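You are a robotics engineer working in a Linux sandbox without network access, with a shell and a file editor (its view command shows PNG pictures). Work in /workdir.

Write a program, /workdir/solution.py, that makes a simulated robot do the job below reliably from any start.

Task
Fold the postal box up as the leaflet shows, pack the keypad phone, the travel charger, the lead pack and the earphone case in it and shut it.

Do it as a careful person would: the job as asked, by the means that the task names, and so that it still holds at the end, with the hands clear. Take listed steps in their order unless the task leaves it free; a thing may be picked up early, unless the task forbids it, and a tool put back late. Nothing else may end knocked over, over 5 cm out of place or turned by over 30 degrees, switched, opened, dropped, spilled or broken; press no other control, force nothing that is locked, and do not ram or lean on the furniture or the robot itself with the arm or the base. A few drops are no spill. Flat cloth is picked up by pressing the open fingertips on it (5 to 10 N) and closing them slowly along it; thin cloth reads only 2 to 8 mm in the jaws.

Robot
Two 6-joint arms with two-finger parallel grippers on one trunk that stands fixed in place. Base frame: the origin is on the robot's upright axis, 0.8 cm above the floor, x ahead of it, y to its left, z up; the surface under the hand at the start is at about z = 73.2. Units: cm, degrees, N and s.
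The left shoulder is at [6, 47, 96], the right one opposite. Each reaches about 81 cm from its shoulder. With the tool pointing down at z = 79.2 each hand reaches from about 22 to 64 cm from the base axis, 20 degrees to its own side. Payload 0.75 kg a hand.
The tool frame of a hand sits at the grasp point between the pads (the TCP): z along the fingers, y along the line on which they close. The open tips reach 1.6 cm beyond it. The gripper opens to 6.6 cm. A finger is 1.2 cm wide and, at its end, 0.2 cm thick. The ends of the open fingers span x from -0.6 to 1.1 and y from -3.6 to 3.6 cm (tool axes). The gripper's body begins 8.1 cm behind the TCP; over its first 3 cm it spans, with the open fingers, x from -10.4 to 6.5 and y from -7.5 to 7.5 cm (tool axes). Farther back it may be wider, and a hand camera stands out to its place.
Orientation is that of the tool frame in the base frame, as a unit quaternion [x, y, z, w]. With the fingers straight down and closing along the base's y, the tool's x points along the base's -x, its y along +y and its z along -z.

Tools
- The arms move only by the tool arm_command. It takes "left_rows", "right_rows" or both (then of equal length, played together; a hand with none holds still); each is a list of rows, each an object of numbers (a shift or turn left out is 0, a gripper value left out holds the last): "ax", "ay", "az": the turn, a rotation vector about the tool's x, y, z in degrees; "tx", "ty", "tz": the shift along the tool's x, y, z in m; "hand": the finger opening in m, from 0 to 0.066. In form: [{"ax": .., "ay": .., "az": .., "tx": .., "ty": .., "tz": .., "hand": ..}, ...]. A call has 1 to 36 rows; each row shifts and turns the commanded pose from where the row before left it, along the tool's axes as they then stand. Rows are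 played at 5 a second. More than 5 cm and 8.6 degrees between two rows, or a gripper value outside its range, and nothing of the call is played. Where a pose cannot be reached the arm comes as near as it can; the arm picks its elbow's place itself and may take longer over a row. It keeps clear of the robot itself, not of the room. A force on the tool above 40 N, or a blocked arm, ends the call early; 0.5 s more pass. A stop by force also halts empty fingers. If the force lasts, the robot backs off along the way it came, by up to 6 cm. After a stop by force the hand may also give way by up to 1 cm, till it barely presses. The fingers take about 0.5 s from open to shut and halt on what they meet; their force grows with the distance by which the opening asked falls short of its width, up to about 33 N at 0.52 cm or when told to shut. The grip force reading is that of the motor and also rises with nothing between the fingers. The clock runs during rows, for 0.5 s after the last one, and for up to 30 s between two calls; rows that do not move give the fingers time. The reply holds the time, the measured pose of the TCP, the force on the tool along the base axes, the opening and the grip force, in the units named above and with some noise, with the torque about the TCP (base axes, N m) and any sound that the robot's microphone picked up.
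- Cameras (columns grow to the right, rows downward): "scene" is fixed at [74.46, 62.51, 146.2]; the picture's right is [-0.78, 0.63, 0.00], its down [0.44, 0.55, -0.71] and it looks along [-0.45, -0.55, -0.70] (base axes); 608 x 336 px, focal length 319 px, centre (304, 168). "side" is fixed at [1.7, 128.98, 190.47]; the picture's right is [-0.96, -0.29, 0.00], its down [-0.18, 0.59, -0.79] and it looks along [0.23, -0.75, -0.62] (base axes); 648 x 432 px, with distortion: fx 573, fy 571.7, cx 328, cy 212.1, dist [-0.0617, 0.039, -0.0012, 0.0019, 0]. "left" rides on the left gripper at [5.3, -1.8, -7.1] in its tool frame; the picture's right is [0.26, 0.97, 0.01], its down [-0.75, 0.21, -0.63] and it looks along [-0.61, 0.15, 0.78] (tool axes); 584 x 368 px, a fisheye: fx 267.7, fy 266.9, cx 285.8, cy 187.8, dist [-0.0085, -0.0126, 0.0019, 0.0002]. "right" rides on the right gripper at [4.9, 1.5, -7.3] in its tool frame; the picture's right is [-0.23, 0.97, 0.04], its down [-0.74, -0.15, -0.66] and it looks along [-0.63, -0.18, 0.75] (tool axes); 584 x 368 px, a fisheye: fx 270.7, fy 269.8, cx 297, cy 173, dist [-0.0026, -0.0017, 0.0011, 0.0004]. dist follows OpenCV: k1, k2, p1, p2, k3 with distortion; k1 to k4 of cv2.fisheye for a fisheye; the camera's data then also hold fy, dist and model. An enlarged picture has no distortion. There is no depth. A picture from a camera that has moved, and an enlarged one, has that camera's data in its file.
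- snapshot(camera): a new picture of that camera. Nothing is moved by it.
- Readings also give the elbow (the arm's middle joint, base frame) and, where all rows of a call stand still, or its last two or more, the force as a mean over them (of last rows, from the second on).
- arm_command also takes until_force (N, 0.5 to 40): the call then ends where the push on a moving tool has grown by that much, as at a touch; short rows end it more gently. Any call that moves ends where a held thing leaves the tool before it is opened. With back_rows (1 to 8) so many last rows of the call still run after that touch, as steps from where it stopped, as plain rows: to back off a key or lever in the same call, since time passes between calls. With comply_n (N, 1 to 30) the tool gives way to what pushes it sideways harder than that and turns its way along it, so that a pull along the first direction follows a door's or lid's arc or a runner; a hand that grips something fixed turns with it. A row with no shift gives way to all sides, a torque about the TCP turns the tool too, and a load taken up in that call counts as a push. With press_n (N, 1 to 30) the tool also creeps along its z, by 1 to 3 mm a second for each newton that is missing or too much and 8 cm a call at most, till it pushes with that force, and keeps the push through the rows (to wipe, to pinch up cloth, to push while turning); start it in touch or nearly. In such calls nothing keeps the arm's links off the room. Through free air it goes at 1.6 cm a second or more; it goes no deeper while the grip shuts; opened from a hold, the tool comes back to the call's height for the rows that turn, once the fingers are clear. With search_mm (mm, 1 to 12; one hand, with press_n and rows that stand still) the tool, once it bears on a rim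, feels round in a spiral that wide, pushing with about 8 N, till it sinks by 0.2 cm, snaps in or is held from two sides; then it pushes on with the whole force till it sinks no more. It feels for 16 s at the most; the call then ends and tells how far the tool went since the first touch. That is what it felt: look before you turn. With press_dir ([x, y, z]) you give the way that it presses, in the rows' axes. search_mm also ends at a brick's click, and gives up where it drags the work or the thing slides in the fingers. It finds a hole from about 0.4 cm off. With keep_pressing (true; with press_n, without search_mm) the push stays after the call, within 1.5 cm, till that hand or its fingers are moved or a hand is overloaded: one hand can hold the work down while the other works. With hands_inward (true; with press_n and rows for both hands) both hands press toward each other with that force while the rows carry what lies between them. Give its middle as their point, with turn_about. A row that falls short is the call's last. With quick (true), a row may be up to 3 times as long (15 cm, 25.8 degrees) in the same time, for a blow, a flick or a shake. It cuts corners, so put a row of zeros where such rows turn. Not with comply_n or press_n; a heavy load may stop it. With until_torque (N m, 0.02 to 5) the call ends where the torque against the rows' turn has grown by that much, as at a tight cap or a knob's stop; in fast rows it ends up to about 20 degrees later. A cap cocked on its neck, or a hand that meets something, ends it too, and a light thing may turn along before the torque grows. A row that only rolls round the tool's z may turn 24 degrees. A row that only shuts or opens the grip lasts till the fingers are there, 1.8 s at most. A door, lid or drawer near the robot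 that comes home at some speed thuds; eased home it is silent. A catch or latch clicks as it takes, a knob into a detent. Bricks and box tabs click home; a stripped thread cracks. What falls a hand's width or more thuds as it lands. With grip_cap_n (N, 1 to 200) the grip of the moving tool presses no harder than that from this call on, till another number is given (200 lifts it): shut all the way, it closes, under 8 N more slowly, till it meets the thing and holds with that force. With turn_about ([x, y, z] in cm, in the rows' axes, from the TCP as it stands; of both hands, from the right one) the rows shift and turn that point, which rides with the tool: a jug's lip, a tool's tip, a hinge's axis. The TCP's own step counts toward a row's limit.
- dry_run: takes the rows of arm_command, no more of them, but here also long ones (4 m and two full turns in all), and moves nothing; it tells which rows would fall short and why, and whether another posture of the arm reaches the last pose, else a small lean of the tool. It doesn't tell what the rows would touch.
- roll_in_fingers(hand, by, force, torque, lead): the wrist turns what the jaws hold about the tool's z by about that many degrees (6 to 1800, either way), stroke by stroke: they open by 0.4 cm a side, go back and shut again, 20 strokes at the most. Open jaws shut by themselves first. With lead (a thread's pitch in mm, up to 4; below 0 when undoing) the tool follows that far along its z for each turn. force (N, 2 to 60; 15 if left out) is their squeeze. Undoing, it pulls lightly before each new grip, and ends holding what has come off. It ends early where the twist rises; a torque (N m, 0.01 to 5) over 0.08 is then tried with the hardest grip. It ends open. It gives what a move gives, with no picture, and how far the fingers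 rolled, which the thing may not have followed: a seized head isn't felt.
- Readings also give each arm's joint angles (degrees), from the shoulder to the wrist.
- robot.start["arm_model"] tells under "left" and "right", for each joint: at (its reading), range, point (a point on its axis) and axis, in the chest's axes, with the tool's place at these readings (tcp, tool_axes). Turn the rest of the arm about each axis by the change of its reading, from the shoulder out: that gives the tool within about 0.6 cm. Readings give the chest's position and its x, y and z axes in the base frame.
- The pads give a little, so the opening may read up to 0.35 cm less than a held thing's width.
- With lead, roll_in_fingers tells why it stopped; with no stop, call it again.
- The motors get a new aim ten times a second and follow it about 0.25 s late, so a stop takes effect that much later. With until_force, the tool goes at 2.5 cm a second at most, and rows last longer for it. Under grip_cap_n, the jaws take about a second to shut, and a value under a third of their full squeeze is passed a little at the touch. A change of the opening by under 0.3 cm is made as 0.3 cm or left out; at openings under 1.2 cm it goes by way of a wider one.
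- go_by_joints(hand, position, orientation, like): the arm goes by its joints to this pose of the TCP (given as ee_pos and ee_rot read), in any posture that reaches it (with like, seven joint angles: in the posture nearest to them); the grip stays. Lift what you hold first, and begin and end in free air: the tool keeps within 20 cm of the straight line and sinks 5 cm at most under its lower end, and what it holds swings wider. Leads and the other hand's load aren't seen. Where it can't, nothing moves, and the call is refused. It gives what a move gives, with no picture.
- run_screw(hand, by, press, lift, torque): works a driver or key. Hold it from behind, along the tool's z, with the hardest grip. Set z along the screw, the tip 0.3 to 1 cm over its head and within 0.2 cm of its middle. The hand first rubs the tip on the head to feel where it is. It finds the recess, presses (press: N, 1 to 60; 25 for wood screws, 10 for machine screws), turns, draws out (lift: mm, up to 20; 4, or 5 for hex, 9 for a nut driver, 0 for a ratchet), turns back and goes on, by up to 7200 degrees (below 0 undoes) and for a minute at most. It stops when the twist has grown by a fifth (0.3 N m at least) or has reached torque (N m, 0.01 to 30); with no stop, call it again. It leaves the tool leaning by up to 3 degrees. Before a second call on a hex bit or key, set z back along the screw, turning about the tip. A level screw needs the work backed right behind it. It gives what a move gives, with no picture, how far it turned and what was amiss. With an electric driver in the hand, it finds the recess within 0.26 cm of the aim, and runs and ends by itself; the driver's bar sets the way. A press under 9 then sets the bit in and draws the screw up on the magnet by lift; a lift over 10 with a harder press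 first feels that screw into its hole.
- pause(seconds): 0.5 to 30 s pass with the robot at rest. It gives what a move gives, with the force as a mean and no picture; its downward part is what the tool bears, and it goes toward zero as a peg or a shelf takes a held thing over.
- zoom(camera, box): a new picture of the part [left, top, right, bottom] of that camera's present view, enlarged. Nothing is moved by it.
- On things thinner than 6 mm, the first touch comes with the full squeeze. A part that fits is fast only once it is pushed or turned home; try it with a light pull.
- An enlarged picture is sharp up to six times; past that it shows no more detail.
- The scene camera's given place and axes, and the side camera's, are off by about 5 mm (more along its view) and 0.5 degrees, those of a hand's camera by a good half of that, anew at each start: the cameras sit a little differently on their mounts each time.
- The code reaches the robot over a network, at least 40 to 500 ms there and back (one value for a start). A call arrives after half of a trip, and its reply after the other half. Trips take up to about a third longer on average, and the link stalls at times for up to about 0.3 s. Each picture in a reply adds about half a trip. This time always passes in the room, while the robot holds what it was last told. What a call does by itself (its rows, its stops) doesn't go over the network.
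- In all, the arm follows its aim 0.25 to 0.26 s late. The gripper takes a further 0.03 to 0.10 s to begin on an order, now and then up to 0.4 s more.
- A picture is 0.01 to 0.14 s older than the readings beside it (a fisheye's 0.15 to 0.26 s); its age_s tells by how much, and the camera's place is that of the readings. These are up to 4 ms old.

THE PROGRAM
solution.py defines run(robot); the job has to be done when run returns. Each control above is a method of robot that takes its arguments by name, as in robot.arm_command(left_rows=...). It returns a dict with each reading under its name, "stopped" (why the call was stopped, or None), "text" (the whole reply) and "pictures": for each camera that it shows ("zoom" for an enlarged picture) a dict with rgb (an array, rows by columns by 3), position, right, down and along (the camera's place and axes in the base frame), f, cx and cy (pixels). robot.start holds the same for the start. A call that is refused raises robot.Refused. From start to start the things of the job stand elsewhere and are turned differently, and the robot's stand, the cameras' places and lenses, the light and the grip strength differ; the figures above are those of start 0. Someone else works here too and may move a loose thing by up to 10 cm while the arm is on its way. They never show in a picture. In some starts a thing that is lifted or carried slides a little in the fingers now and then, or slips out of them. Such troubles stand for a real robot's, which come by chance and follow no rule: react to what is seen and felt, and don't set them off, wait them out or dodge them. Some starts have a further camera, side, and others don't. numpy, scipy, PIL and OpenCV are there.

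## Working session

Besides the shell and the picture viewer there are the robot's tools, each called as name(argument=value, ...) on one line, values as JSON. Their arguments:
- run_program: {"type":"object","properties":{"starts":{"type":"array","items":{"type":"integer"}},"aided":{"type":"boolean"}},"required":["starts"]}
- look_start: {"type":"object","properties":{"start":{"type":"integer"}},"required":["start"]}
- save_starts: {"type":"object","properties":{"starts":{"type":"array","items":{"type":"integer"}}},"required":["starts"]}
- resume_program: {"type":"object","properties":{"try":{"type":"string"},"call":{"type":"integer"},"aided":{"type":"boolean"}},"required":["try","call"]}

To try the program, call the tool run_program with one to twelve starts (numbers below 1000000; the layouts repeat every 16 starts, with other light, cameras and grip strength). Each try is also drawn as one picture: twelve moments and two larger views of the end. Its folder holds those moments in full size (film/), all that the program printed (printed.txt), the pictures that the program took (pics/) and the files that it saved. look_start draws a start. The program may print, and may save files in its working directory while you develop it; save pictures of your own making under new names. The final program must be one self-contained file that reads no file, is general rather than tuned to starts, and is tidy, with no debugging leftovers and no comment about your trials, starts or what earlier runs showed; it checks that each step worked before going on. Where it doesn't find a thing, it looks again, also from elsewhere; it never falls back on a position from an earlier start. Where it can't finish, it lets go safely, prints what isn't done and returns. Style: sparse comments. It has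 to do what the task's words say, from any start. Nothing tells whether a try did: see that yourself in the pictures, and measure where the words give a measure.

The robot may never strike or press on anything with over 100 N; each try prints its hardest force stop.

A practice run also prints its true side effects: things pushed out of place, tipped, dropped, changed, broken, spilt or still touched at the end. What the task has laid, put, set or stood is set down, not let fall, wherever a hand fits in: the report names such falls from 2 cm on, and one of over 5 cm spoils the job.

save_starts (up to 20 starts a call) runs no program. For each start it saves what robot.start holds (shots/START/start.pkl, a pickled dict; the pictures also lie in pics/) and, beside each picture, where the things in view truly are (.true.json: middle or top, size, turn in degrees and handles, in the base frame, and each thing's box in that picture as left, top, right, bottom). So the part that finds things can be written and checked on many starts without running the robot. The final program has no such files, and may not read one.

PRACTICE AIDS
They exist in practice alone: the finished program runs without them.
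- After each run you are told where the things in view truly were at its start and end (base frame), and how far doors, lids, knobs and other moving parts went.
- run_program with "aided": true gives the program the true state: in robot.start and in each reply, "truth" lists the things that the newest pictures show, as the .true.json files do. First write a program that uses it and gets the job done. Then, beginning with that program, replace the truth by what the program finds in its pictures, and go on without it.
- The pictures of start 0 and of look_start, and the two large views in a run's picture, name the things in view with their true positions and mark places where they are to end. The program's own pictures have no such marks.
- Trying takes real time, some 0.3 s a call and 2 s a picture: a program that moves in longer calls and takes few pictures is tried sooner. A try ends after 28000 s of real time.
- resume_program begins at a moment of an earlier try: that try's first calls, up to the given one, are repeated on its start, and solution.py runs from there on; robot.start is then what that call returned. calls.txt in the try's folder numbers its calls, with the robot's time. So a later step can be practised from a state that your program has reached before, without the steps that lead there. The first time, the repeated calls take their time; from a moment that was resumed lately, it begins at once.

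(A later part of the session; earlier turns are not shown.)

```bash
cd /workdir && cat src/h_plan.py src/h_y_handle.py src/h_x_survey.py src/c_item.py
```

```text
class Planner(Rig):
    """Chooses the hands' stances for a move, and the place where the box has to lie for it."""

    def grasp_cost(self, arm, item, T, place):
        return np.maximum(*(self.hand_cost(arm, shift(z=up) @ T, WIDE, self.box.solids(), place, room, item)[0] for up, room in ((0, 0), (2, 1))))

    def cramped(self, place, bent=None):
        return short_of(distance(self.fixtures + self.walls + [PLATFORM], apply(place, self.box.outline(bent))), 1.0).max(-1)

    def move_cost(self, move, worker, p, place):
        holder, last, excused = self.other(worker), None, isinstance(move, Carry) * self.cramped(self.box.place)
        cost = self.grasp_cost(worker, move.item, move.item.place @ move.grip(p), place) if move.item else 0
        for stage in move.stages(p):
            panels, push = self.box.solids(stage.bent, stage.lift), place[..., :3, :3] @ stage.push
            more, q = self.hand_cost(worker, place @ stage.pose, stage.opening, panels, place, but=move.item)
            more += 0.15 * short_of(4.5, worker.give(q, wrench(push))[1])
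            balls = worker.balls(q, stage.opening)
            more += short_of(distance(panels, apply(inv(place), balls[0][..., -14:, :])), 5.5).max(-1)
            more += short_of(excused, self.cramped(place @ stage.lift, stage.bent))
            if stage.point is not None:
                tip = carried(place, stage.point)
                more += short_of(-outside_by(self.top, tip), 1.5) * (tip[..., 2] < self.table + 0.3)
            if move.hold:
                T = stage.lift @ move.hold.pose(p, *stage.held)
                held, held_q = self.hand_cost(holder, place @ T, 0, panels, place)
                if last is None:
                    held += sum(self.hand_cost(holder, place @ T @ shift(z=-back), 0, panels, place, 0.9)[0] for back in (2, 7))
                    held += short_of(-outside_by(self.top, (place @ T)[..., :3, 3]), 2.0)
                sunk = holder.kin.forward(held_q + holder.give(held_q, wrench(-0.8 * move.hold.force * Z))[0])
                more += held + short_of(distance([PLATFORM], apply(sunk, np.vstack(HOUSINGS))), 2.5).max(-1)
                more += 0.01 * short_of(15, abs(np.cross((stage.pose - T)[..., :3, 3], stage.push)[..., 2]))
                more += 0.05 * short_of(5.5, holder.give(held_q, wrench(-0.7 * move.hold.force * Z - 0.4 * push * (1, 1, 0)))[1])
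                more += 0.5 * self.crowding(balls, holder.balls(held_q, 0))
                q = np.concatenate([q, held_q], -1)
            cost, last = np.maximum(cost, more) + 0.1 * more + (0 if last is None else 0.1 * short_of(100, np.abs(q - last).max(-1))), q
        return cost

    def place_cost(self, place, items, wanted):
        """The box should lie on the table, though its lid may stick out, and rather not over a thing."""
        tray, lid = (-outside_by(self.top, apply(place, block((-SIDE_X, SIDE_X), ys, [0]))).max(-1) for ys in ((-WALL_Y, WALL_Y), [FLAP_Y]))
        cost = short_of(tray, 2.0) + 0.5 * self.cramped(place) + (self.box.angles['back'] < 15) * (0.03 * short_of(lid, 2.0) + short_of(lid, -9.0))
        for item in items:
            near = short_of(distance([item.solid], apply(place, self.box.points() * (1, 1, 0))).min(-1), 3).clip(0, 3)
            cost = cost + (0.3 if wanted and item.name == wanted.name else 0.04) * near
        return cost

    def by_either(self, cost_of, ranges, rounds=22, hint=None):
        options = [SimpleNamespace(**vars(self.search(lambda p: cost_of(arm, p), ranges, rounds, hint=hint)), arm=arm) for arm in self.arms]
        return min(options, key=lambda best: best.score)

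    def stance(self, move, hint=None):
        """After a failure, other values are liked than before."""
        ranges = {name: (r[0], self.random.triangular(*r), r[2]) if self.baffled and r[2:] else r for name, r in move.choices.items()}
        return self.by_either(lambda arm, p: self.move_cost(move, arm, p, self.box.place), ranges, hint=hint)

    def place_for(self, move):
        here = self.box.place

        def place(p):
            return shift(p.dx, p.dy) @ here @ shift(y=8) @ turn(Z, p.yaw) @ shift(y=-8)

        def seek(dy=(-35, 0, 35), yaw=(-75, 0, 75), hint=None):
            return self.by_either(lambda arm, p: self.move_cost(move, arm, p, place(p)) + self.place_cost(place(p), lying, move.item),
                                  dict(dx=(-20, 0, 20), dy=dy, yaw=yaw, **move.choices), 30, hint)

        items, self.items = self.items, {}
        lying = [item for name, item in items.items() if name not in self.packed]
        best = seek()
        if best.fault > 0.7:
            parts = [seek((y - 17, y, y + 17), (yaw - 25, yaw, yaw + 25)) for y in (-17, 17) for yaw in (-50, 0, 50)]
            best = seek(hint=min(parts + [best], key=lambda p: p.fault + 0.005 * abs(p.yaw)))
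        self.items = items
        return place(best), best


FREE = np.zeros(6)


class Handler(Surveyor):
    """Brings a hand to its work, and takes the things from one place to another."""

    def gather(self):
        for arm in self.arms:
            if arm.drift > 0.01 and not any(each.engaged for each in self.arms):
                self.realign(arm)
                if arm.drift > 0.2:
                    self.park(arm)
                    self.realign(arm)

    def hover(self, arm, T, opening):
        self.gather()
        self.travel(arm, self.box.place @ T @ shift(z=-7), opening)

    def descend(self, arm, T, short=1.2):
        arm.engaged = True
        self.move(arm, self.box.place @ T @ shift(z=-short))
        self.settle(arm)
        self.move(arm, self.box.place @ T, step=short / 3)

    def press(self, arm, T, force):
        self.hover(arm, T, 0)
        self.descend(arm, T)
        self.move(arm, arm.goal, wrench(-min(force, 18) * Z, TIP_Z * arm.goal[:3, 2]))
        if force > 18:
            most = min(26 / norm(arm.force), 4.9 / arm.give(arm.aim, arm.push)[1], force / 18)
            self.move(arm, arm.goal, arm.push * max(most, 0.9))

    def withdraw(self, arm):
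        if not arm.engaged:
            return
        if arm.push.any():
            self.move(arm, arm.goal, FREE)
        self.move(arm, arm.goal @ shift(z=[-1.5, -7]), step=1.6)
        arm.engaged, arm.bias = False, FREE

    def release(self):
        """The hand that presses harder leaves last."""
        for arm in sorted(self.arms, key=lambda arm: -arm.push[2]):
            with suppress(Failed, self.robot.Refused):
                self.withdraw(arm)

    def clear_hands(self):
        self.release()
        for arm in self.arms:
            with suppress(Failed, self.robot.Refused):
                self.park(arm)

    def pick(self, p, item):
        arm = p.arm
        T = item.place @ Put.grip(p)
        self.gather()
        self.travel(arm, T @ shift(1 + 0.35 * item.size[0], 0, -11), WIDE, rest=2)
        sight = self.snap(arm)
        seen = self.find_item(item.name, [sight], item.on_edge) or sight.shows(item)
        far, wide = gap(item.place, self.items[item.name].place)
        if not seen or far > 1.2 or 15 < wide % 90 < 75:
            raise Failed(f'the {item.name} has moved')
        for T in T @ shift(y=[0, 0.5, -0.5]):
            arm.bias = FREE
            self.move(arm, shift(z=item.size[2] + 3) @ T)
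            self.descend(arm, inv(self.box.place) @ shift(z=item.size[2] - 1.3) @ T, 1.8)
            self.settle(arm, 0.5, 1)
            if (arm.pose - arm.goal)[2, 3] < 0.55:
                break
        else:
            raise Failed(f'the fingers do not get round the {item.name}')
        self.move(arm, T, step=0.4)
        self.jaws(arm, 0, rest=5, grip_cap_n=9)
        if abs(arm.opening - item.size[1]) > 1.3:
            raise Failed(f'the {item.name} is not in the jaws')
        arm.load = self.items[item.name] = item

    def flight(self, arm, target, grip):
        """The hand's poses on the lowest easy way of its load, bowed round what stands high and turning either way."""
        item, t = arm.load, np.linspace(0, 1, 25)
        straight = np.array([blend(item.place, target, share) for share in t])
        card, panels = apply(self.box.place, self.box.points()), self.box.solids(None, self.box.place)

        def way(bow, extra):
            places = shift(bow * sin(180 * t)) @ straight @ turn(Z, extra * t)
            off, tops = outside_by(item.outline(), apply(inv(places), card)), card[:, 2] - self.table
            heights = np.maximum(np.where(off < 3.5, tops + 1.3, 3.3), np.where(off < 9, tops - 5, 0)).max(1)
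            poses = shift(z=heights) @ places @ grip
            cost, q = self.hand_cost(arm, poses, WIDE, panels, room=1, but=item)
            cost += short_of(-outside_by(self.top, places[:, :3, 3]), 4) + 0.05 * heights
            return cost.max() + 0.003 * np.abs(np.diff(q, axis=0)).sum(), poses

        return min((way(*option) for option in product((0, -5, -10, -16, 5, 10), (0, 360, -360))), key=lambda entry: entry[0])[1]

    def fly(self, arm, target, grip):
        self.move(arm, self.flight(arm, target, grip), step=1.6, angle=7)
        self.settle(arm)
        arm.load.place = target
        if arm.opening < 1:
            raise Failed(f'the {arm.load.name} has slipped out')

    def transfer(self, p, item, target, boxed=False):
        """Takes a thing to a target; one in the box goes with the box if that is moved meanwhile."""
        arm, grip, slot = p.arm, Put.grip(p), inv(self.box.place) @ target
        self.park(self.other(arm))
        try:
            self.pick(p, item)
            self.move(arm, shift(z=0.8) @ arm.goal, step=0.4)
            self.fly(arm, target, grip)
            if boxed:
                self.look()
                target = self.box.place @ slot
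                if gap(item.place, target)[0] > 0.5:
                    self.fly(arm, target, grip)
            self.move(arm, shift(z=[2.5, 0.6]) @ target @ grip, step=1)
            self.settle(arm, 0.2, 1)
            self.move(arm, shift(z=-0.1) @ target @ grip, step=0.25)
            self.jaws(arm, arm.opening + 0.7, rest=2)
        finally:
            if arm.load:
                spot = arm.pose @ inv(grip)
                item.place = shift(*spot[:2, 3], self.table) @ turn(Z, heading(spot))
            self.let_go(arm)

    def let_go(self, arm):
        """Sets down what the hand still holds, and lifts the fingers clear."""
        held, arm.load = arm.load and arm.asked == 0 and arm.opening > 1, None
        if held:
            self.move(arm, shift(z=self.table + 2.2 - arm.goal[2, 3]) @ arm.goal, step=0.5)
        if arm.engaged:
            self.jaws(arm, arm.asked or arm.opening + 1, grip_cap_n=200)
            self.move(arm, shift(z=[2.5, 8]) @ arm.goal, step=1.2)
        arm.engaged, arm.bias = False, FREE

    def in_reach(self, item):
        return self.by_either(lambda arm, p: self.hand_cost(arm, item.place @ Put.grip(p), WIDE, [], but=item)[0], Put.ranges).fault < 0.7

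    def set_aside(self, name, taken):
        """Moves a thing to within easy reach and away from the points that the work will take up."""
        item, card = self.locate(name), np.vstack([apply(self.box.place, self.box.points()), *taken])

        def place(p):
            return shift(p.dx, p.dy) @ item.place @ turn(Z, p.yaw)

        def cost(arm, p):
            middle = place(p)[:, :3, 3]
            free = [norm(middle[:, None, :2] - card[:, :2]).min(1) - 2, distance(self.things(item) + self.fixtures, middle), -outside_by(self.top, middle)]
            total = sum(self.grasp_cost(arm, item, T @ Put.grip(p), self.box.place) for T in (item.place, place(p)))
            return total + 0.2 * short_of(57, norm((middle - arm.kin.shoulder)[:, :2])) + short_of(np.min(free, 0), item.size[0] / 2 + 3)

        p = self.by_either(cost, dict(dx=(-30, 0, 30), dy=(-40, 0, 40), yaw=(-90, 0, 90), **Fetch.ranges), 40, self.stance(Fetch(item)))
        if self.grasp_cost(p.arm, item, item.place @ Put.grip(p), self.box.place) < 2 and p.fault < 5:
            self.transfer(p, item, place(p))


SHEET_WIDTH, SHEET_LEAN, SHEET_HEIGHT = 42.6, 17.3, 26.5
LEAFLET = prism(np.array([(-1, -1), (1.15, -1), (1.15, 1), (1, 1)]) * (SHEET_LEAN, SHEET_HEIGHT),
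                -SHEET_WIDTH / 2, SHEET_WIDTH / 2) @ turn(X, -90)


class Surveyor(Watcher):
    """Gets to know the table, and uses the flat blank as a target for measuring the arms' and cameras' errors."""

    def balance(self, sights, pts, tint, ranks):
        """Takes the colour cast out of each camera by the darker or the brighter of these points."""
        for camera in {sight.camera for sight in sights}:
            seen = np.vstack([sample(sight.rgb, sight.pixels(pts))[sight.sees(pts, [PLATFORM])]
                              for sight in sights if sight.camera is camera])
            if len(seen) > 40:
                low, high = np.percentile(seen.sum(1), ranks)
                gains = tint / (np.median(seen[(seen.sum(1) >= low) & (seen.sum(1) <= high)], 0) + 1)
                camera.gains = gains / gains.mean()
        for sight in sights:
            sight.develop()

    def calibrate(self, sights, reaches):
        self.fit(sights, {'place': np.array([5, 5, 2, 10]), **{sight.camera: sight.camera.SPREAD for sight in sights}}, reaches)
        self.table = self.box.place[2, 3] - HALF
        return self.agreement(sights)

    def find_blank(self, sights):
        def attempt(place):
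            self.box.place = place
            for sight in sights:
                sight.camera.errors = 0 * sight.camera.SPREAD
            self.balance(sights, apply(place, FACES.point), CARD_TINT, (40, 85))
            return self.calibrate(sights, (4, 4, 3, 2, 1.5, 1, 0.6, 0.4))

        earlier, self.box = [self.box.place] if self.box else [], Box(shift(42, 0, self.table))
        self.balance(sights, block(np.arange(28, 62, 2), np.arange(-48, 49, 2), [self.table]), np.array([0.97, 1, 1.03]), (10, 40))
        return attempt(max(earlier + self.guesses(sights, 25, [(yaw - 50, yaw, yaw + 50) for yaw in range(0, 360, 90)]), key=attempt))

    def find_leaflet(self, sights):
        """The leaflet is a white sheet that leans back on the dark mat."""
        across = np.linspace(-0.48, 0.48, 15) * SHEET_WIDTH
        face = np.array([(t * SHEET_LEAN, y, t * SHEET_HEIGHT) for t in (0.03, 0.1, 0.3, 0.6) for y in across])
        around = np.vstack([block((-1, -3), across, [0]), block((0, 2, 4), np.r_[across[[0, -1]] * 1.1, across[[0, -1]] * 1.2], [0])])
        masks = [sight.softened(2 * sight.pale + sight.card - 1, 0.7, (60, 0, self.table)) for sight in sights]

        def place(p):
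            return shift(p.x, p.y, self.table) @ turn(Z, p.yaw)

        def cost(p):
            return sum(sign * sample(mask, sight.pixels(apply(place(p), pts))).sum(1)
                       for sight, mask in zip(sights, masks) for sign, pts in ((-1, face), (1.5, around)))

        foot = place(min((self.search(cost, dict(x=(45, 62, 85), y=(-30, 0, 30), yaw=(-40, 0, 40))) for _ in range(3)), key=lambda p: p.score))
        self.fixtures = [LEAFLET @ inv(foot)]

    def plan_view(self, sights, masks):
        """For each square centimetre of the table's plane, the share of the pictures in which a mask holds."""
        grid = block(np.arange(110), np.arange(-80, 80), [self.table])
        seen = np.array([sight.sees(grid, self.fixtures + [PLATFORM]) for sight in sights])
        marked = np.array([sample(mask, sight.pixels(grid)) for sight, mask in zip(sights, masks)])
        return grid, np.float32((marked * seen).sum(0) / (seen.sum(0) + 0.1))

    def find_top(self, sights):
        """The table has a wooden rim round its mat, and the room's wall at its right end."""
        grid, wood = self.plan_view(sights, [sight.card for sight in sights])
        wood = cv2.GaussianBlur((wood * (distance(self.box.solids(None, self.box.place), grid) > 1)).reshape(110, -1).T, (0, 0), 1.5)
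        along = np.linspace(-0.48, 0.48, 40)
        ring = np.vstack([block((-0.5, 0.5), along, [0]), block(along[::2], (-0.5, 0.5), [0])])

        def line(p, ring, margin):
            return apply(shift(p.x, p.y) @ turn(Z, p.yaw), ring * vec(p.depth + margin, p.width + margin, 0)[..., None, :])[..., :2]

        def cost(p):
            return (sample(wood, line(p, ring, -11) - grid[0, :2]) - sample(wood, line(p, ring, -2) - grid[0, :2])).sum(1)

        ranges = dict(x=(40, 58, 75), y=(-20, 0, 20), yaw=(-25, 0, 25), depth=(62, 70, 78), width=(108, 120, 132))
        best = min((self.search(cost, ranges, 50) for _ in range(4)), key=lambda p: p.score)
        self.top = line(best, vec(*rectangle(-0.5, 0.5, -0.5, 0.5).T, 0), 0)
        self.walls = [prism(line(best, vec(*rectangle(-2, 2, -2, -0.5).T, 0), 0), 0, 300)]

    def find_item(self, name, sights, on_edge=False):
        """Notes the thing where most of these pictures agree that it lies."""
        others = self.things(self.items.get(name))
        found = [(weight, item) for sight in sights for weight, item in sight.spot(name, on_edge, self.table, self.top, self.scenery())
                 if name != 'travel charger' or distance(others, item.place[:3, 3]) > 0]

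        def support(entry):
            return entry[0] + sum(weight for weight, item in found if gap(item.place, entry[1].place)[0] < 1.5)

        if found:
            self.items[name] = max(found, key=support)[1]
        return bool(found)

    def find_clutter(self, sights):
        """Other things on the mat look bright from some sides only; within reach, where a false one would hinder, from all."""
        grid, share = self.plan_view(sights, [sight.card + sight.pale for sight in sights])
        known = self.fixtures + self.things() + self.box.solids(None, self.box.place)
        share = cv2.medianBlur(share.reshape(110, -1), 5).ravel() * (distance(known, grid) > 4) * (outside_by(self.top, grid) < -4)
        for hull in clumps(grid[share > 0.18, :2], 1):
            place, length, width = enclosing(hull, self.table)
            solid = prism(rectangle(-length, length, -width, width) / 2, -12, 12) @ inv(place)
            if width > 6 and share[distance([solid], grid) < 0].max() > np.interp(place[0, 3], (50, 62), (0.9, 0.45)):
                self.fixtures.append(solid)

    def viewpoints(self, arm, target, near, far, slant=52, count=1000):
        """Free poses, as joint angles, from which the hand's camera has the target just beyond the fingers."""
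        draw = self.random.uniform
        R = rot(Z, draw(-180, 180, count)) @ rot(X, slant * draw(0, 1, count) ** 0.7) @ rot(Z, draw(-180, 180, count)) @ DOWN
        T = pose(R, target + draw(-3, 3, (count, 3)) * (1, 1, 0)) @ shift(z=-draw(near, far, count)) @ turn(X, draw(-24, -8, count)) @ inv(arm.camera)
        cost, q = self.hand_cost(arm, T, WIDE, self.box.solids(None, self.box.place), room=4)
        other, balls = self.other(arm), arm.balls(q, WIDE)
        cost += self.crowding(balls, other.balls(other.aim, other.opening)) + short_of(-T[:, 2, 2], 0.45)
        cost += short_of(distance(self.fixtures + [PLATFORM], balls[0][:, :-7]) - balls[1][:-7], 3).max(1)
        return q[cost == 0]

    def look_from(self, arm, q):
        with suppress(Failed):
            self.travel(arm, arm.true_pose(q), WIDE, rest=2)
        return self.snap(arm)

    def tour(self, arm, count=12):
        """Pictures of the blank with the joints in as many different positions as may be."""
        options = self.viewpoints(arm, apply(self.box.place, 7.5 * Y) + 8 * arm.sign * Y, 24, 36)
        chosen, sights = [arm.aim], []
        for _ in range(count):
            chosen.append(options[norm((options[:, None] - chosen) / options.std(0)).min(1).argmax()])
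        while len(chosen) > 1:
            chosen = sorted(chosen[1:], key=lambda q: gap(arm.goal, arm.true_pose(q))[1] + np.abs(q - arm.aim).max())
            sights.append(self.look_from(arm, chosen[0]))
        self.park(arm)
        return sights

    def peek(self, pts, near, far, slant=52):
        """A picture by a free hand, from where the fewest of these points are hidden."""
        def hidden(option):
            arm, q = option
            sights[arm].T = arm.camera_pose(q)
            return 0.001 * np.abs(q - arm.aim).max() - sights[arm].sees(pts, hiding).mean()

        sights, hiding = {arm: Sight(arm.picture, arm, self.arms, WIDE) for arm in self.arms if not arm.engaged}, self.scenery()
        options = [(arm, q) for arm in sights for q in self.viewpoints(arm, pts.mean(0), near, far, slant)[:15]]
        return [self.look_from(*min(options, key=hidden))] if options else []

    def overview(self):
        return [self.snap(camera) for camera in self.stands + self.arms]

    def close_ups(self):
        pts = apply(self.box.place, self.box.outline())
        return [self.enlarge(stand, np.vstack([pts, pts + 5 * Z])) for stand in self.stands]

    def survey(self):
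        sights = self.overview()
        for _ in range(3):
            self.find_blank(sights)
            self.find_leaflet(sights)
            self.find_top(sights)
            early = self.close_ups()
            for arm in self.arms:
                self.park(arm)
            first = self.close_ups() + self.overview()
            self.find_blank(first)
            toured = [sight for arm in self.arms for sight in self.tour(arm)]
            sights = self.overview()
            every = early + first + toured + sights
            self.balance(every, apply(self.box.place, FACES.point), CARD_TINT, (40, 85))
            self.calibrate(every, (2.5, 2, 1.5, 1, 0.6, 0.4, 0.25))
            if self.agreement(toured) > 0.65 and min(self.agreement(first), self.agreement(sights)) > 0.45:
                break
        else:
            raise Failed('the blank is not to be found')
        self.find_leaflet(every)
        self.find_top(toured + sights)
        for name in ITEMS:
            if not self.find_item(name, toured + sights):
                self.locate(name)
        self.find_clutter(toured + sights)

    def look(self, loose=()):
        sights = self.close_ups() + [self.snap(arm) for arm in self.arms]
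        wanted = EDGES.panel == list(PANELS).index(loose[0].names[0] if loose else 'front')
        for _ in range(3):
            if self.measure(sights, loose):
                return True
            frames = (self.box.place @ stacked(self.box.panels()))[EDGES.panel[wanted]]
            sights += self.peek(carried(frames, EDGES.point[wanted]), 18, 30) or self.overview()
        if self.agreement(sights) < 0.4:
            raise Failed('the box does not look as it should')
        return False

    def locate(self, name):
        """Looks at a thing from close above, and all over the table where it is not there."""
        def found(sights):
            return self.find_item(name, sights) or attempt > 2 and self.find_item(name, sights, True)

        for attempt in range(10):
            if name in self.items and found(self.peek(spaced_on(self.items[name].corners(1), 24), 20, 29, 20 + 4 * attempt)):
                return self.items[name]
            if attempt == 1:
                for arm in self.arms:
                    self.park(arm)
            if not found(self.overview()) and attempt:
                found(self.peek(block((35, 55), np.add((-8, 8), (35, -35, 12, -12)[attempt % 4]), [self.table]), 28, 38))
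        raise Failed(f'the {name} is not to be found')


# Rough length, width and height, and the colour that marks each thing.
ITEMS = {
    'keypad phone': ((11.2, 4.85, 1.65), lambda r, g, b, pale: r > 1.12 * g + np.maximum(g - b, 0) + 6),
    'lead pack': ((9.5, 4.5, 2.0), lambda r, g, b, pale: g > 1.1 * np.maximum(r, b) + 5),
    'earphone case': ((5.65, 5.05, 2.05), lambda r, g, b, pale: (b - r > np.minimum(0.65 * r + 6, 30)) & (b - g > np.minimum(0.3 * g, 17))),
    'travel charger': ((5.8, 3.65, 2.1), lambda r, g, b, pale: (pale > 0.5) & (g < 0.58 * (r + b))),
}


class Item:
    """A thing to be packed; its place is the middle of its underside, with x along it."""

    def __init__(self, name, place, size):
        self.name, self.place, self.size = name, place, np.array(size)
        self.on_edge = size[2] > 3

    def outline(self, margin=0.0):
        long, wide = self.size[:2] / 2 + margin
        return rectangle(-long, long, -wide, wide)

    def corners(self, margin):
        return apply(self.place, vec(*self.outline(margin).T, self.size[2]))

    @property
    def solid(self):
        return prism(self.outline(), -5, self.size[2]) @ inv(self.place)
```

```bash
cd /workdir && cat src/g_moves.py src/e_rig.py
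```

```text
# One moment of a move, in the box's frame: the working hand, the creases as bent then, the push that it takes.
Stage = namedtuple('Stage', 'pose opening bent push point way lift held', defaults=(None, np.zeros(3), None, np.zeros(3), np.eye(4), ()))
Loose = namedtuple('Loose', 'names low high')
CREASE_STIFFNESS = 0.009
SPIN = (0, 180)
LOCKED = {'front': 89.5, 'rim': 84, 'inner': 95, 'front ear+': 90, 'front ear-': 90, 'side+': 89, 'side-': 89}
SHUT = {'back': 88, 'lid': 92, 'flap': 88}


def hand(frame, pitch, spin=0):
    """The tool with its fingertips about a frame's origin, closing along its y and tilted about that line."""
    return frame @ shift(z=0.5 * abs(sin(pitch))) @ turn(Y, pitch) @ pose(DOWN) @ turn(Z, spin) @ shift(-0.28, 0, -TIP_Z)


def set_after(bend):
    return 0.6 * max(bend - 15, 0)


def spring(box, name, angle):
    return CREASE_STIFFNESS * WIDTH[name] * max(angle - max(box.angles[name], set_after(angle)), 0)


class Press:
    """Shut fingers that hold a flat panel on the table."""

    def __init__(self, xs, ys, force=30):
        self.ranges = dict(hold_x=xs, hold_y=ys, hold_turn=(-270, 0, 270), hold_lean=(-35, 0, 35), hold_pitch=(-40, 0, 40))
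        self.force = force

    @staticmethod
    def pose(p):
        return hand(shift(p.hold_x, p.hold_y, HALF) @ turn(Z, p.hold_turn) @ turn(X, p.hold_lean), p.hold_pitch)


class Move:
    """A way of working: what the other hand holds, what it takes up, and the creases that it leaves in doubt."""

    hold = item = None
    loose = ()

    @property
    def choices(self):
        return {**self.ranges, **(self.hold.ranges if self.hold else {})}


class Sweep(Move):
    """A fingertip takes a flat panel up by its cut edge, gets under it and carries it round its crease."""

    def __init__(self, box, name, hold, to, top=38, thrust=None):
        self.box, self.name, self.hold, self.to, self.top = box, name, hold, to, top
        self.thrust, self.at_first = thrust or 2.2 * WIDTH[name] / LENGTH[name], dict(box.angles)
        self.last, self.first_lean, self.upright, self.narrow = name, -4, 110, 3.0
        ears = [ear for ear in PANELS if PANELS[ear][0] == name and box.angles[ear] < 20]
        self.dragging = 5 * len(ears) * name.startswith('side')
        self.loose = [Loose([name], 0, 112)] + [Loose(ears, -49, 0)] * bool(ears)
        self.ranges = dict(along=(-3.2, 0, 3.2), pitch=(-35, 0, 35), lean=(-36, -30, -21), last_lean=(-25, -8, -2), spin=SPIN)

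    def bent(self, angle):
        return {self.name: angle}

    def edge(self, bent=None):
        """The cut edge in the crease's frame, and the slope of the panel that it belongs to."""
        T = inv(self.box.crease(self.name)) @ self.box.crease(self.last, bent)
        T = T @ turn(X, {**self.box.angles, **(bent or {})}[self.last])
        return apply(T, (0, LENGTH[self.last], -HALF)), (np.degrees(np.arctan2(T[2, 1], T[1, 1])) + 45) % 360 - 45

    def stage(self, p, bent, lean, thrust=0, lift=0, depth=0, opening=WIDE, inner=False):
        """The edge lies on a finger, depth from its tip; on a panel steeper than the finger, the tip pushes."""
        crease, (edge, angle) = self.box.crease(self.name), self.edge(bent)
        slope, panel = np.maximum(angle, (114 if inner else 84) + lean), crease[:3, :3] @ rot(X, angle)
        tip = edge + vec(p.along, -depth * cos(slope), -depth * sin(slope))
        tip[..., 2] = np.maximum(tip[..., 2], -HALF - 0.17 * sin(lean))
        frame = crease @ pose(p=tip) @ turn(X, lean) @ shift(y=opening / 2 if inner else -opening / 2)
        return Stage(hand(frame, p.pitch, p.spin), opening, bent, panel @ (0, -thrust, lift), apply(crease, tip), panel[:, 2])

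    def flat(self):
        """Whether the edge is too low to get under; one that lies low at first has to be seen to rise."""
        return self.edge()[0][2] < np.clip(self.edge(self.at_first)[0][2] + 0.15, 0.4, 0.9)

    def beside(self, p):
        stage = self.stage(p, {}, self.first_lean) if self.flat() else self.swung(p, self.edge()[1])
        return Stage(pose(p=0.7 * self.box.crease(self.name)[:3, 1] + 0.4 * Z) @ stage.pose, stage.opening)

    def lifted(self, p, angle, thrust):
        return self.stage(p, self.bent(angle), p.lean + 0.7 * max(angle - 30, 0), thrust, min(angle / 12, 1) * 0.55 * self.thrust, 0.1)

    def swung(self, p, angle):
        edge, rest = self.edge()
        depth = np.interp(angle, (rest + 25, rest + 55), (min(edge[2] + HALF, 1.2), 1.2)) + np.interp(angle, (70, 110), (0, 0.5))
        bent, lean = self.bent(angle), p.lean + (p.last_lean - p.lean) * min(angle / self.upright, 1)
        lift = spring(self.box, self.last, bent[self.last]) / (LENGTH[self.last] - np.interp(angle, (60, 80), (0, depth)))
        lift += np.interp(angle, (125, 160), (0, self.dragging))
        return self.stage(p, bent, lean, np.interp(angle, (15, 45), (0.25 * self.thrust, 0)), lift, depth,
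                          np.interp(angle, (90, 130), (WIDE, self.narrow)))

    def stroke(self, p):
        rest = self.edge()[1]
        return [self.swung(p, angle) for angle in np.r_[rest, np.linspace(rest, self.to, int((self.to - rest) / 5) + 2)]]

    def stages(self, p):
        return [self.beside(p)] + [self.stage(p, {}, p.lean, self.thrust)] * int(self.flat()) + [
            self.swung(p, angle) for angle in np.linspace(self.edge()[1], self.to, 4)[1:]]


class Roll(Sweep):
    """The inner finger raises the front wall against the sides and turns the inner wall down; the outer one comes to back it."""

    # The inner fingertip's distance from the wall and its height, the lean, two creases, the push inward and down.
    PATH = [(3.1, 6.0, -35, 70, 0, 5, 1), (3.1, 5.0, -24, 88, 3, 4.5, 3), (3.1, 3.8, -8, 92, 25, 2.5, 6),
            (2.8, 1.9, 8, 92, 55, 0.5, 5), (2.65, 0.15, 16, 92, 58, 0, 4), (0.84, 0.6, 14, 72, 108, -1.5, 0),
            (0.84, 1.6, 12, 72, 108, 0, 0), (0.84, 1.1, 26, 84, 96, 0, 0)]

    def __init__(self, box, hold):
        # A wall that is already curled is raised by the outer finger.
        self.curled = box.angles['rim'] + box.angles['inner'] > 76
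        super().__init__(box, 'front', hold, 89 if self.curled else 163, 48, 3.5)
        self.last, self.upright, self.narrow = 'front' if self.curled else 'inner', 85, WIDE
        self.loose = [Loose(['front'], 0, 98), Loose(['rim', 'inner'], 0, 98)]
        self.ranges.update(lean=(-40, -34, -28), last_lean=(-42, -37, -34))

    def bent(self, angle):
        if self.curled:
            return {'front': angle}
        front, rim, inner = (self.box.angles[name] for name in ('front', 'rim', 'inner'))
        flex = np.clip((angle - front - rim - inner) / 5, 0, 6)
        front = min(angle - rim - inner - 2 * flex, 93)
        return {'front': front, 'rim': angle - front - inner - flex, 'inner': inner + flex}

    def swung(self, p, angle):
        if self.curled:
            return super().swung(p, angle)
        depth = np.interp(angle, (55, 95), (min(self.edge()[0][2], 1.5), 2.7))
        return self.stage(p, self.bent(angle), p.last_lean, np.interp(angle, (15, 60), (1.5, 0)), np.interp(angle, (100, 120), (1, 4)),
                          depth, np.interp(angle, (50, 85), (0, 4)), True)

    def rolled(self, p, t):
        inside, height, lean, rim, inner, inward, down = (np.interp(t, range(len(self.PATH)), row) for row in zip(*self.PATH))
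        crease, tip = self.box.crease('front'), vec(p.along, -inside, height)
        span = inside + np.interp(t, (2, 2.8), (0.75, 0.2))
        opening = max(span / cos(lean), span * cos(lean) + (5 - height) * sin(lean - 6))
        return Stage(hand(crease @ pose(p=tip) @ turn(X, lean) @ shift(y=opening / 2), p.pitch, p.spin), opening,
                     {'front': 90, 'rim': rim, 'inner': inner}, crease[:3, :3] @ (0, -inward, -down), apply(crease, tip), -Z)

    def stroke(self, p):
        closing = [self.stage(p, self.bent(self.to), p.last_lean, 0, 4, 1.2, opening) for opening in (5.9, 5.2, 4.5)]
        return super().stroke(p) + closing * int(self.curled)

    def stages(self, p):
        return super().stages(p) + [self.rolled(p, 4)]


class Lid(Sweep):
    """The lid raises the back wall, and then comes over the tray."""

    def __init__(self, box, hold, to):
        super().__init__(box, 'back', hold, to, 48, 3.5)
        self.last, self.first_lean = 'lid', -38
        self.loose = [Loose(['back'], 0, 98), Loose(['lid'], -7, 98)]
        self.ranges.update(lean=(-50, -44, -38), last_lean=(-48, -40, -20))

    def bent(self, angle):
        lid = max(angle - 90, self.box.angles['lid'])
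        return {'back': angle - lid, 'lid': lid}

    def swung(self, p, angle):
        lean = p.lean + (p.last_lean - p.lean) * np.interp(angle, (90, 180), (0, 1))
        depth = min(np.interp(angle, (60, 135, 160), (2.2, 4, 7)), 1.2 * self.edge(self.bent(angle))[0][2])
        return self.stage(p, self.bent(angle), lean, 0, 0.8, depth)


class Guide:
    """The hand in front of the box, by the place of its upper fingertip."""

    ranges = dict(hold_pitch=(-45, 0, 45), hold_spin=SPIN)
    force = 3

    @staticmethod
    def pose(p, y=-9.3, z=3.6, lean=38, opening=0):
        return hand(shift(0, y, z) @ turn(X, lean) @ shift(y=-opening / 2), p.hold_pitch, p.hold_spin)


class Shut(Lid):
    """One hand brings the lid over and holds the back wall upright; the other pinches the flap in and leads it down."""

    def __init__(self, box):
        super().__init__(box, Guide, 90 + max(box.angles['lid'], 62))
        self.ranges = dict(along=(-0.3, 0, 0.3), pitch=(-35, 0, 35), lean=(-68, -62, -57), spin=SPIN)

    def swung(self, p, angle):
        if angle > 120 and self.bent(angle)['back'] > 80:
            return self.behind(p, 5, 2.5, angle)
        # A lid that has been shut before is pushed near its crease, or its wings would come down on the ears.
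        share = np.interp(self.box.angles['lid'], (20, 45), (1, 0.4))
        reach = np.interp(angle, (75, 120), (12.3, 5.3))
        opening = np.clip(self.edge(self.bent(angle))[0][2] - 5, 0, share * WIDE)
        return self.stage(p, self.bent(angle), p.lean, 0, 8 / reach, LENGTH['lid'] - share * reach, opening, True)

    def behind(self, p, forward, down=0, angle=None):
        tip, angle = vec(p.along, WALL_Y + HALF, 3.5), angle or self.to
        frame = pose(p=tip) @ turn(X, p.lean - (39 + p.lean) * (angle - 120) / 32) @ shift(y=-WIDE / 2)
        return Stage(hand(frame, p.pitch, p.spin), WIDE, self.bent(angle), vec(0, -forward, -down), tip, -Z)

    def pinch(self, p, lid, flap, reach=3.0, down=1.5):
        """The upper fingertip is on the lid, the lower one on the flap."""
        top = self.box.crease('flap', {'back': 90, 'lid': lid})
        face = top @ turn(X, flap)
        upper, lower = apply(top, (0, -3.2, -HALF)), apply(face, (0, reach, -HALF))
        span, push = upper - lower, down * top[:3, 2] + spring(self.box, 'flap', flap) / 2.4 * face[:3, 2]
        return Stage(Guide.pose(p, *upper[1:], np.degrees(np.arctan2(span[2], span[1])), norm(span)), norm(span),
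                     {'back': 90, 'lid': lid, 'flap': flap}, push, (upper + lower) / 2)

    def stages(self, p):
        return super().stages(p) + [self.behind(p, 5)._replace(held=held) for held in ((-6.5, 13.5, 5), (-9, 11, 35))]


class Tuck(Move):
    """A fingertip leads an ear round the end of its wall, low down: pushed higher up, the wall tips and the ear digs in."""

    ranges = dict(pitch=(14, 25, 42), last_lean=(10, 22, 28), spin=SPIN)

    def __init__(self, box, name, hold, to):
        self.box, self.name, self.hold, self.to = box, name, hold, to
        wall = PANELS[name][0]
        self.loose = [Loose([name], -49, 119), Loose([wall], box.angles[wall], box.angles[wall])]

    def stage(self, p, angle):
        _, _, way, outline = PANELS[self.name]
        out, end = np.sign(outline[0, 0]), way[1]
        along, onward = vec(-out * sin(angle), end * cos(angle), 0), -vec(out * cos(angle), end * sin(angle), 0)
        tip = vec(out * SIDE_X, end * EAR_Y, 1.6) + 4.4 * along - (0.2 + 0.45 * abs(sin(angle))) * onward
        opening, lean = np.interp(angle, (60, 130), (5.5, 2.0)), np.interp(angle, (90, 150), (0, 1)) * p.last_lean
        frame = pose(p=tip) @ turn(Z, 90) @ turn(X, -out * lean) @ shift(y=out * opening / 2)
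        return Stage(hand(frame, end * p.pitch, p.spin), opening, {self.name: max(angle + 10, self.box.angles[self.name])},
                     onward * spring(self.box, self.name, angle) / 4.4, tip, onward)

    def stroke(self, p, count=16):
        return [self.stage(p, angle) for angle in np.linspace(self.box.angles[self.name] - 30, self.to, count)]

    def stages(self, p):
        return self.stroke(p, 3) + [self.stage(p, 120)]


class Carry(Move):
    """The box slides to a new place, held by a standing panel; its way may bow toward the robot."""

    opening = 2.5

    def __init__(self, box, handle, target, bow):
        self.box, self.handle, self.lift, self.bow = box, handle, inv(box.place) @ target, -bow * box.place[0, :3]
        span = WIDTH[handle] / 2 - 3.5
        self.ranges = dict(along=(-span, 0, span), pitch=(-45, 0, 45), spin=SPIN)

    def grip(self, p):
        frame = self.box.crease(self.handle) @ turn(X, self.box.angles[self.handle] - 90)
        return hand(frame @ shift(p.along, 0, LENGTH[self.handle] - 2.6), p.pitch, p.spin)

    def stages(self, p, count=4):
        lifts = [pose(p=self.bow * sin(180 * t)) @ blend(np.eye(4), self.lift, t) for t in np.linspace(0, 1, count)]
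        return [Stage(lift @ self.grip(p), self.opening, lift=lift) for lift in lifts]


class Drag(Carry):
    """The flat blank slides along under the fingertips of both hands."""

    opening, hold = 0, Press((-9, 0, 9), (-8, -3, 6), 7)

    def __init__(self, box, target, bow):
        super().__init__(box, 'lid', target, bow)
        self.ranges = dict(x=(-9, 0, 9), y=(16, 22, 28), spin=(-270, 0, 270), lean=(-35, 0, 35), pitch=(-40, 0, 40))

    def grip(self, p):
        return hand(shift(p.x, p.y, HALF) @ turn(Z, p.spin) @ turn(X, p.lean), p.pitch)


class Put(Move):
    """A thing is taken across its width and set down at a place in the box's frame."""

    ranges = dict(along=(-0.7, 0, 0.7), pitch=(-40, 0, 40), skew=(-1, 0, 1), lean=(-1, 0, 1), spin=SPIN, flip=SPIN)

    def __init__(self, item, slot=None):
        self.item, self.slot = item, slot

    @staticmethod
    def grip(p):
        return hand(shift(p.along, 0, 0.4 + 2.5 * abs(sin(p.lean))) @ turn(Z, p.skew) @ turn(X, p.lean), p.pitch, p.spin)

    def stages(self, p):
        return [Stage(self.slot @ turn(Z, p.flip) @ self.grip(p), self.item.size[1])]


class Fetch(Put):
    """A thing that only goes elsewhere on the table may be taken aslant, which reaches farther."""

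    ranges = dict(Put.ranges, pitch=(-58, 0, 58), skew=(-28, 0, 28), lean=(-10, 0, 10))

    def stages(self, p):
        return []


PLATFORM = prism(rectangle(-40, 17, -90, 90), 77.5, 83.3)


class Rig:
    """Both arms, what stands around them, and the moves that they can make."""

    def __init__(self, robot):
        self.robot = robot
        self.arms = [Arm(robot.start, side) for side in SIDES]
        self.reply = robot.start
        self.random = np.random.default_rng(1)
        self.box = None
        self.table = 74.0
        self.top = rectangle(30, 60, -50, 50)
        self.fixtures, self.walls = [], []
        self.items, self.packed = {}, {}
        self.heard, self.baffled = '', False

    def other(self, arm):
        return self.arms[1 - self.arms.index(arm)]

    def send(self, tracks, rest=0, **options):
        """Plays each arm's list of (joints, push, opening)."""
        orders = {arm: [arm.order(*step) for step in track + track[-1:] * rest] for arm, track in tracks.items()}
        while any(orders.values()):
            orders = {arm: arm.divided(order) for arm, order in orders.items()}
            count = min(max(map(len, orders.values())), 36)
            self.reply = self.robot.arm_command(**{arm.side + '_rows': arm.rows(order, count) for arm, order in orders.items()},
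                                                **options)
            lines, stop = self.reply['text'].split('\n'), self.reply['stopped']
            self.heard += ''.join(line for line in lines if 'click' in line)
            for arm in self.arms:
                arm.read(self.reply)
                short = stop or any('short by' in line and line.startswith(arm.side) for line in lines)
                arm.drift += 1 if short else 0.002 * (arm in orders)
            if stop and 'left the tool' in stop and not any(arm.load for arm in self.arms):
                # A wall that folds away from a finger counts as lost, too.
                count = int(re.search(r'\d+|$', stop)[0] or count)
                for arm in self.arms:
                    orders[arm], arm.command = orders.get(arm, [])[count:] or [(arm.command, arm.asked)], arm.reading
                continue
            if stop:
                for arm in self.arms:
                    arm.restart()
                raise Failed(stop)
            orders = {arm: order[count:] for arm, order in orders.items()}

    def track(self, arm, poses, push=None, opening=None, step=1.5, angle=5.0):
        """Straight pieces through the poses; push and opening are one value or one for each pose."""
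        poses = np.reshape(poses, (-1, 4, 4))
        pushes = np.broadcast_to(arm.push if push is None else push, (len(poses), 6))
        openings = np.broadcast_to(opening, len(poses))
        here, load, track = arm.goal, arm.push, []
        for there, new, width in zip(poses, pushes, openings):
            far, wide = gap(here, there)
            count = int(max(far / step, wide / angle, np.abs(arm.give(arm.aim, new - load)[0]).max() / 1.5)) + 1
            for t in np.arange(1, count + 1) / count:
                track.append((arm.joints(blend(here, there, t)), load + t * (new - load), width))
            here, load = there, new
        return track

    def move(self, arm, poses, push=None, opening=None, step=1.5, angle=5.0, **options):
        self.send({arm: self.track(arm, poses, push, opening, step, angle)}, **options)

    def jaws(self, arm, opening, rest=1, **options):
        self.send({arm: [(arm.aim, arm.push, opening)]}, rest, **options)

    def settle(self, arm, within=0.12, tries=2):
        for _ in range(tries):
            far, wide = gap(arm.pose, arm.goal)
            if far < within and wide < 4 * within:
                break
            miss = np.clip(arm.aim - arm.q, -1.5, 1.5)
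            arm.bias, arm.way = arm.bias + 0.65 * miss, np.clip(arm.way + miss / 0.15, -1, 1)
            self.send({arm: [(arm.aim, arm.push, None)]})

    def things(self, but=None):
        return [item.solid for item in self.items.values() if item is not but]

    def scenery(self):
        return self.fixtures + [PLATFORM] + self.box.solids(None, self.box.place)

    def hand_cost(self, arm, T, opening, panels, frame=np.eye(4), room=-0.15, but=None):
        """How far a hand's pose is from easy reach and free room; the fingers may come within room."""
        q = arm.joints(T)
        shape = np.vstack(fingers(opening) + HOUSINGS)
        margin = np.clip(room + 0.2 * (-0.5 - shape[:, 2]), room, max(room, 1.0))
        pts = apply(T, shape)
        low = pts[..., 2].reshape(-1, len(shape)).min(0) < self.table + 13
        cost = arm.awkward(q) + short_of(pts[..., 2] - self.table, margin).max(-1)
        cost += short_of(distance([PLATFORM], pts[..., low, :]), 1.8).max(-1, initial=0)
        cost += short_of(distance(self.things(but), pts[..., low, :]), 0.6).max(-1, initial=0)
        cost += short_of(distance(self.fixtures + self.walls, pts), 1.8).max(-1)
        cost += 2 * short_of(distance(panels, apply(inv(frame) @ T, shape)), margin).max(-1)
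        return cost, q

    @staticmethod
    def crowding(first, second):
        apart = norm(first[0][..., :, None, :] - second[0][..., None, :, :]) - first[1][:, None] - second[1]
        return short_of(apart, 2.8).max((-1, -2))

    def search(self, cost_of, ranges, rounds=22, size=48, hint=None):
        """The cheapest values by differential evolution; a range is (low, liked, high) or a pair of choices."""
        low, liked, high = (np.array([r[i] for r in ranges.values()], float) for i in (0, -2, -1))
        free = np.array([len(r) == 3 for r in ranges.values()])
        draw = self.random

        def rated(batch):
            batch = np.where(free, np.clip(batch, low, high), np.where(abs(batch - low) < abs(batch - high), low, high))
            fault = cost_of(SimpleNamespace(**dict(zip(ranges, batch.T))))
            return np.c_[fault + 0.5 * (free * ((batch - liked) / (high - low)) ** 2).sum(1), fault, batch]

        anywhere = draw.uniform(low, high, (4 * size, len(low)))
        batch = np.where(free, liked + (anywhere - liked) * draw.uniform(0.2, 1, (4 * size, 1)), anywhere)
        batch[0] = [getattr(hint, name, value) for name, value in zip(ranges, liked)]
        kept = rated(batch)
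        kept = kept[np.argsort(kept[:, 0])[:size]]
        for _ in range(rounds):
            own = kept[:, 2:]
            good, first, second = (own[draw.integers(0, count, size)] for count in (size // 6, size, size))
            mixed = own + draw.uniform(0.4, 0.9, (size, 1)) * (good - own + first - second)
            tried = rated(np.where(draw.random(own.shape) < 0.8, mixed, own))
            kept = np.where(tried[:, :1] < kept[:, :1], tried, kept)
            kept = kept[np.argsort(kept[:, 0])]
        return SimpleNamespace(**dict(zip(ranges, kept[0, 2:])), fault=kept[0, 1], score=kept[0, 0])

    def route_cost(self, arm, corners, opening):
        """The hand trails and cuts corners, so it needs more room the farther it is from the route's ends."""
        t = np.linspace(0, 1, 11)[:, None]
        q = np.concatenate([a[..., None, :] * (1 - t) + b[..., None, :] * t for a, b in zip(corners, corners[1:])], -2)
        T, other = arm.true_pose(q), self.other(arm)
        away = np.minimum(*(norm((T - T[..., [end], :, :])[..., :3, 3]) for end in (0, -1)))
        pts = apply(T, np.vstack([finger[::3] for finger in fingers(opening)] + HOUSINGS))
        room = np.minimum(distance(self.scenery() + self.things() + self.walls, pts), pts[..., 2] - self.table).min(-1)
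        crowding = self.crowding(arm.balls(q, opening), other.balls(other.aim, other.opening))
        return (short_of(room, np.minimum(1.2 + 0.3 * away, 4.5)) ** 2 / 4 + crowding).sum(-1)

    def route(self, arm, goal, opening):
        """The corners of a way in joint angles, and how far it is from free."""
        way, fault = [goal], self.route_cost(arm, np.linspace(arm.aim, goal, 4), opening)
        bends = np.array([(0.3, 0, 0, 6), (0.7, 0, 0, 6)])
        for spread in np.linspace(1, 0.4, 9):
            if fault < 0.05:
                break
            tried = bends[:, None] + spread * self.random.normal(0, (0.2, 6, 7, 6), (2, 24, 4))
            T = pose(p=tried[..., 1:]) @ arm.true_pose(arm.aim + tried[..., :1].clip(0, 1) * (goal - arm.aim))
            corners = np.array(np.broadcast_arrays(arm.aim, *arm.joints(T), goal))
            faults = self.route_cost(arm, corners, opening) + 100 * arm.awkward(corners[1:3]).sum(0)
            best = np.argmin(faults + 0.002 * norm(np.diff(corners, axis=0)).sum(0))
            if faults[best] < 0.95 * fault:
                way, fault, bends = list(corners[1:, best]), faults[best], tried[:, best]
        return way, fault

    def realign(self, arm):
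        """The robot's commanded pose drifts from the one reckoned here, most where a row falls short; this sets it anew."""
        with suppress(self.robot.Refused):
            arm.read(self.robot.go_by_joints(hand=arm.side, position=arm.reading[:3, 3].tolist(), like=arm.posture,
                                             orientation=Rotation.from_matrix(arm.reading[:3, :3]).as_quat().tolist()))
            arm.restart()
            arm.drift = 0

    def travel(self, arm, T, opening=None, rest=0):
        """Goes through free air to a pose."""
        goal, width, other = arm.joints(T), arm.opening if opening is None else opening, self.other(arm)
        if arm.drift >= 1 and not other.engaged:
            self.realign(arm)
        corners, fault = self.route(arm, goal, width)
        if fault > 0.3 and not other.engaged and gap(other.goal, self.home(other))[0] > 2 and gap(T, self.home(arm))[0] > 2:
            self.park(other)
            corners, fault = self.route(arm, goal, width)
        track = []
        for a, b in zip([arm.aim] + corners, corners):
            poses = arm.kin.forward(np.linspace(a, b, 9))
            far, wide = np.max([gap(A, B) for A, B in zip(poses, poses[1:])], 0) * 8
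            count = int(max(far / 4.0, wide / 7.5, np.abs(b - a).max() / 10)) + 2
            steps = np.minimum(np.minimum(np.arange(count), np.arange(count)[::-1]) + 1, 2)
            track += [(a + (b - a) * t, np.zeros(6), opening) for t in np.cumsum(steps) / steps.sum()]
        self.send({arm: track}, rest)

    def home(self, arm):
        return pose(rot(Z, -30 * arm.sign) @ DOWN, (32, 36 * arm.sign, 95))

    def park(self, arm):
        self.travel(arm, self.home(arm), WIDE, rest=1)
```

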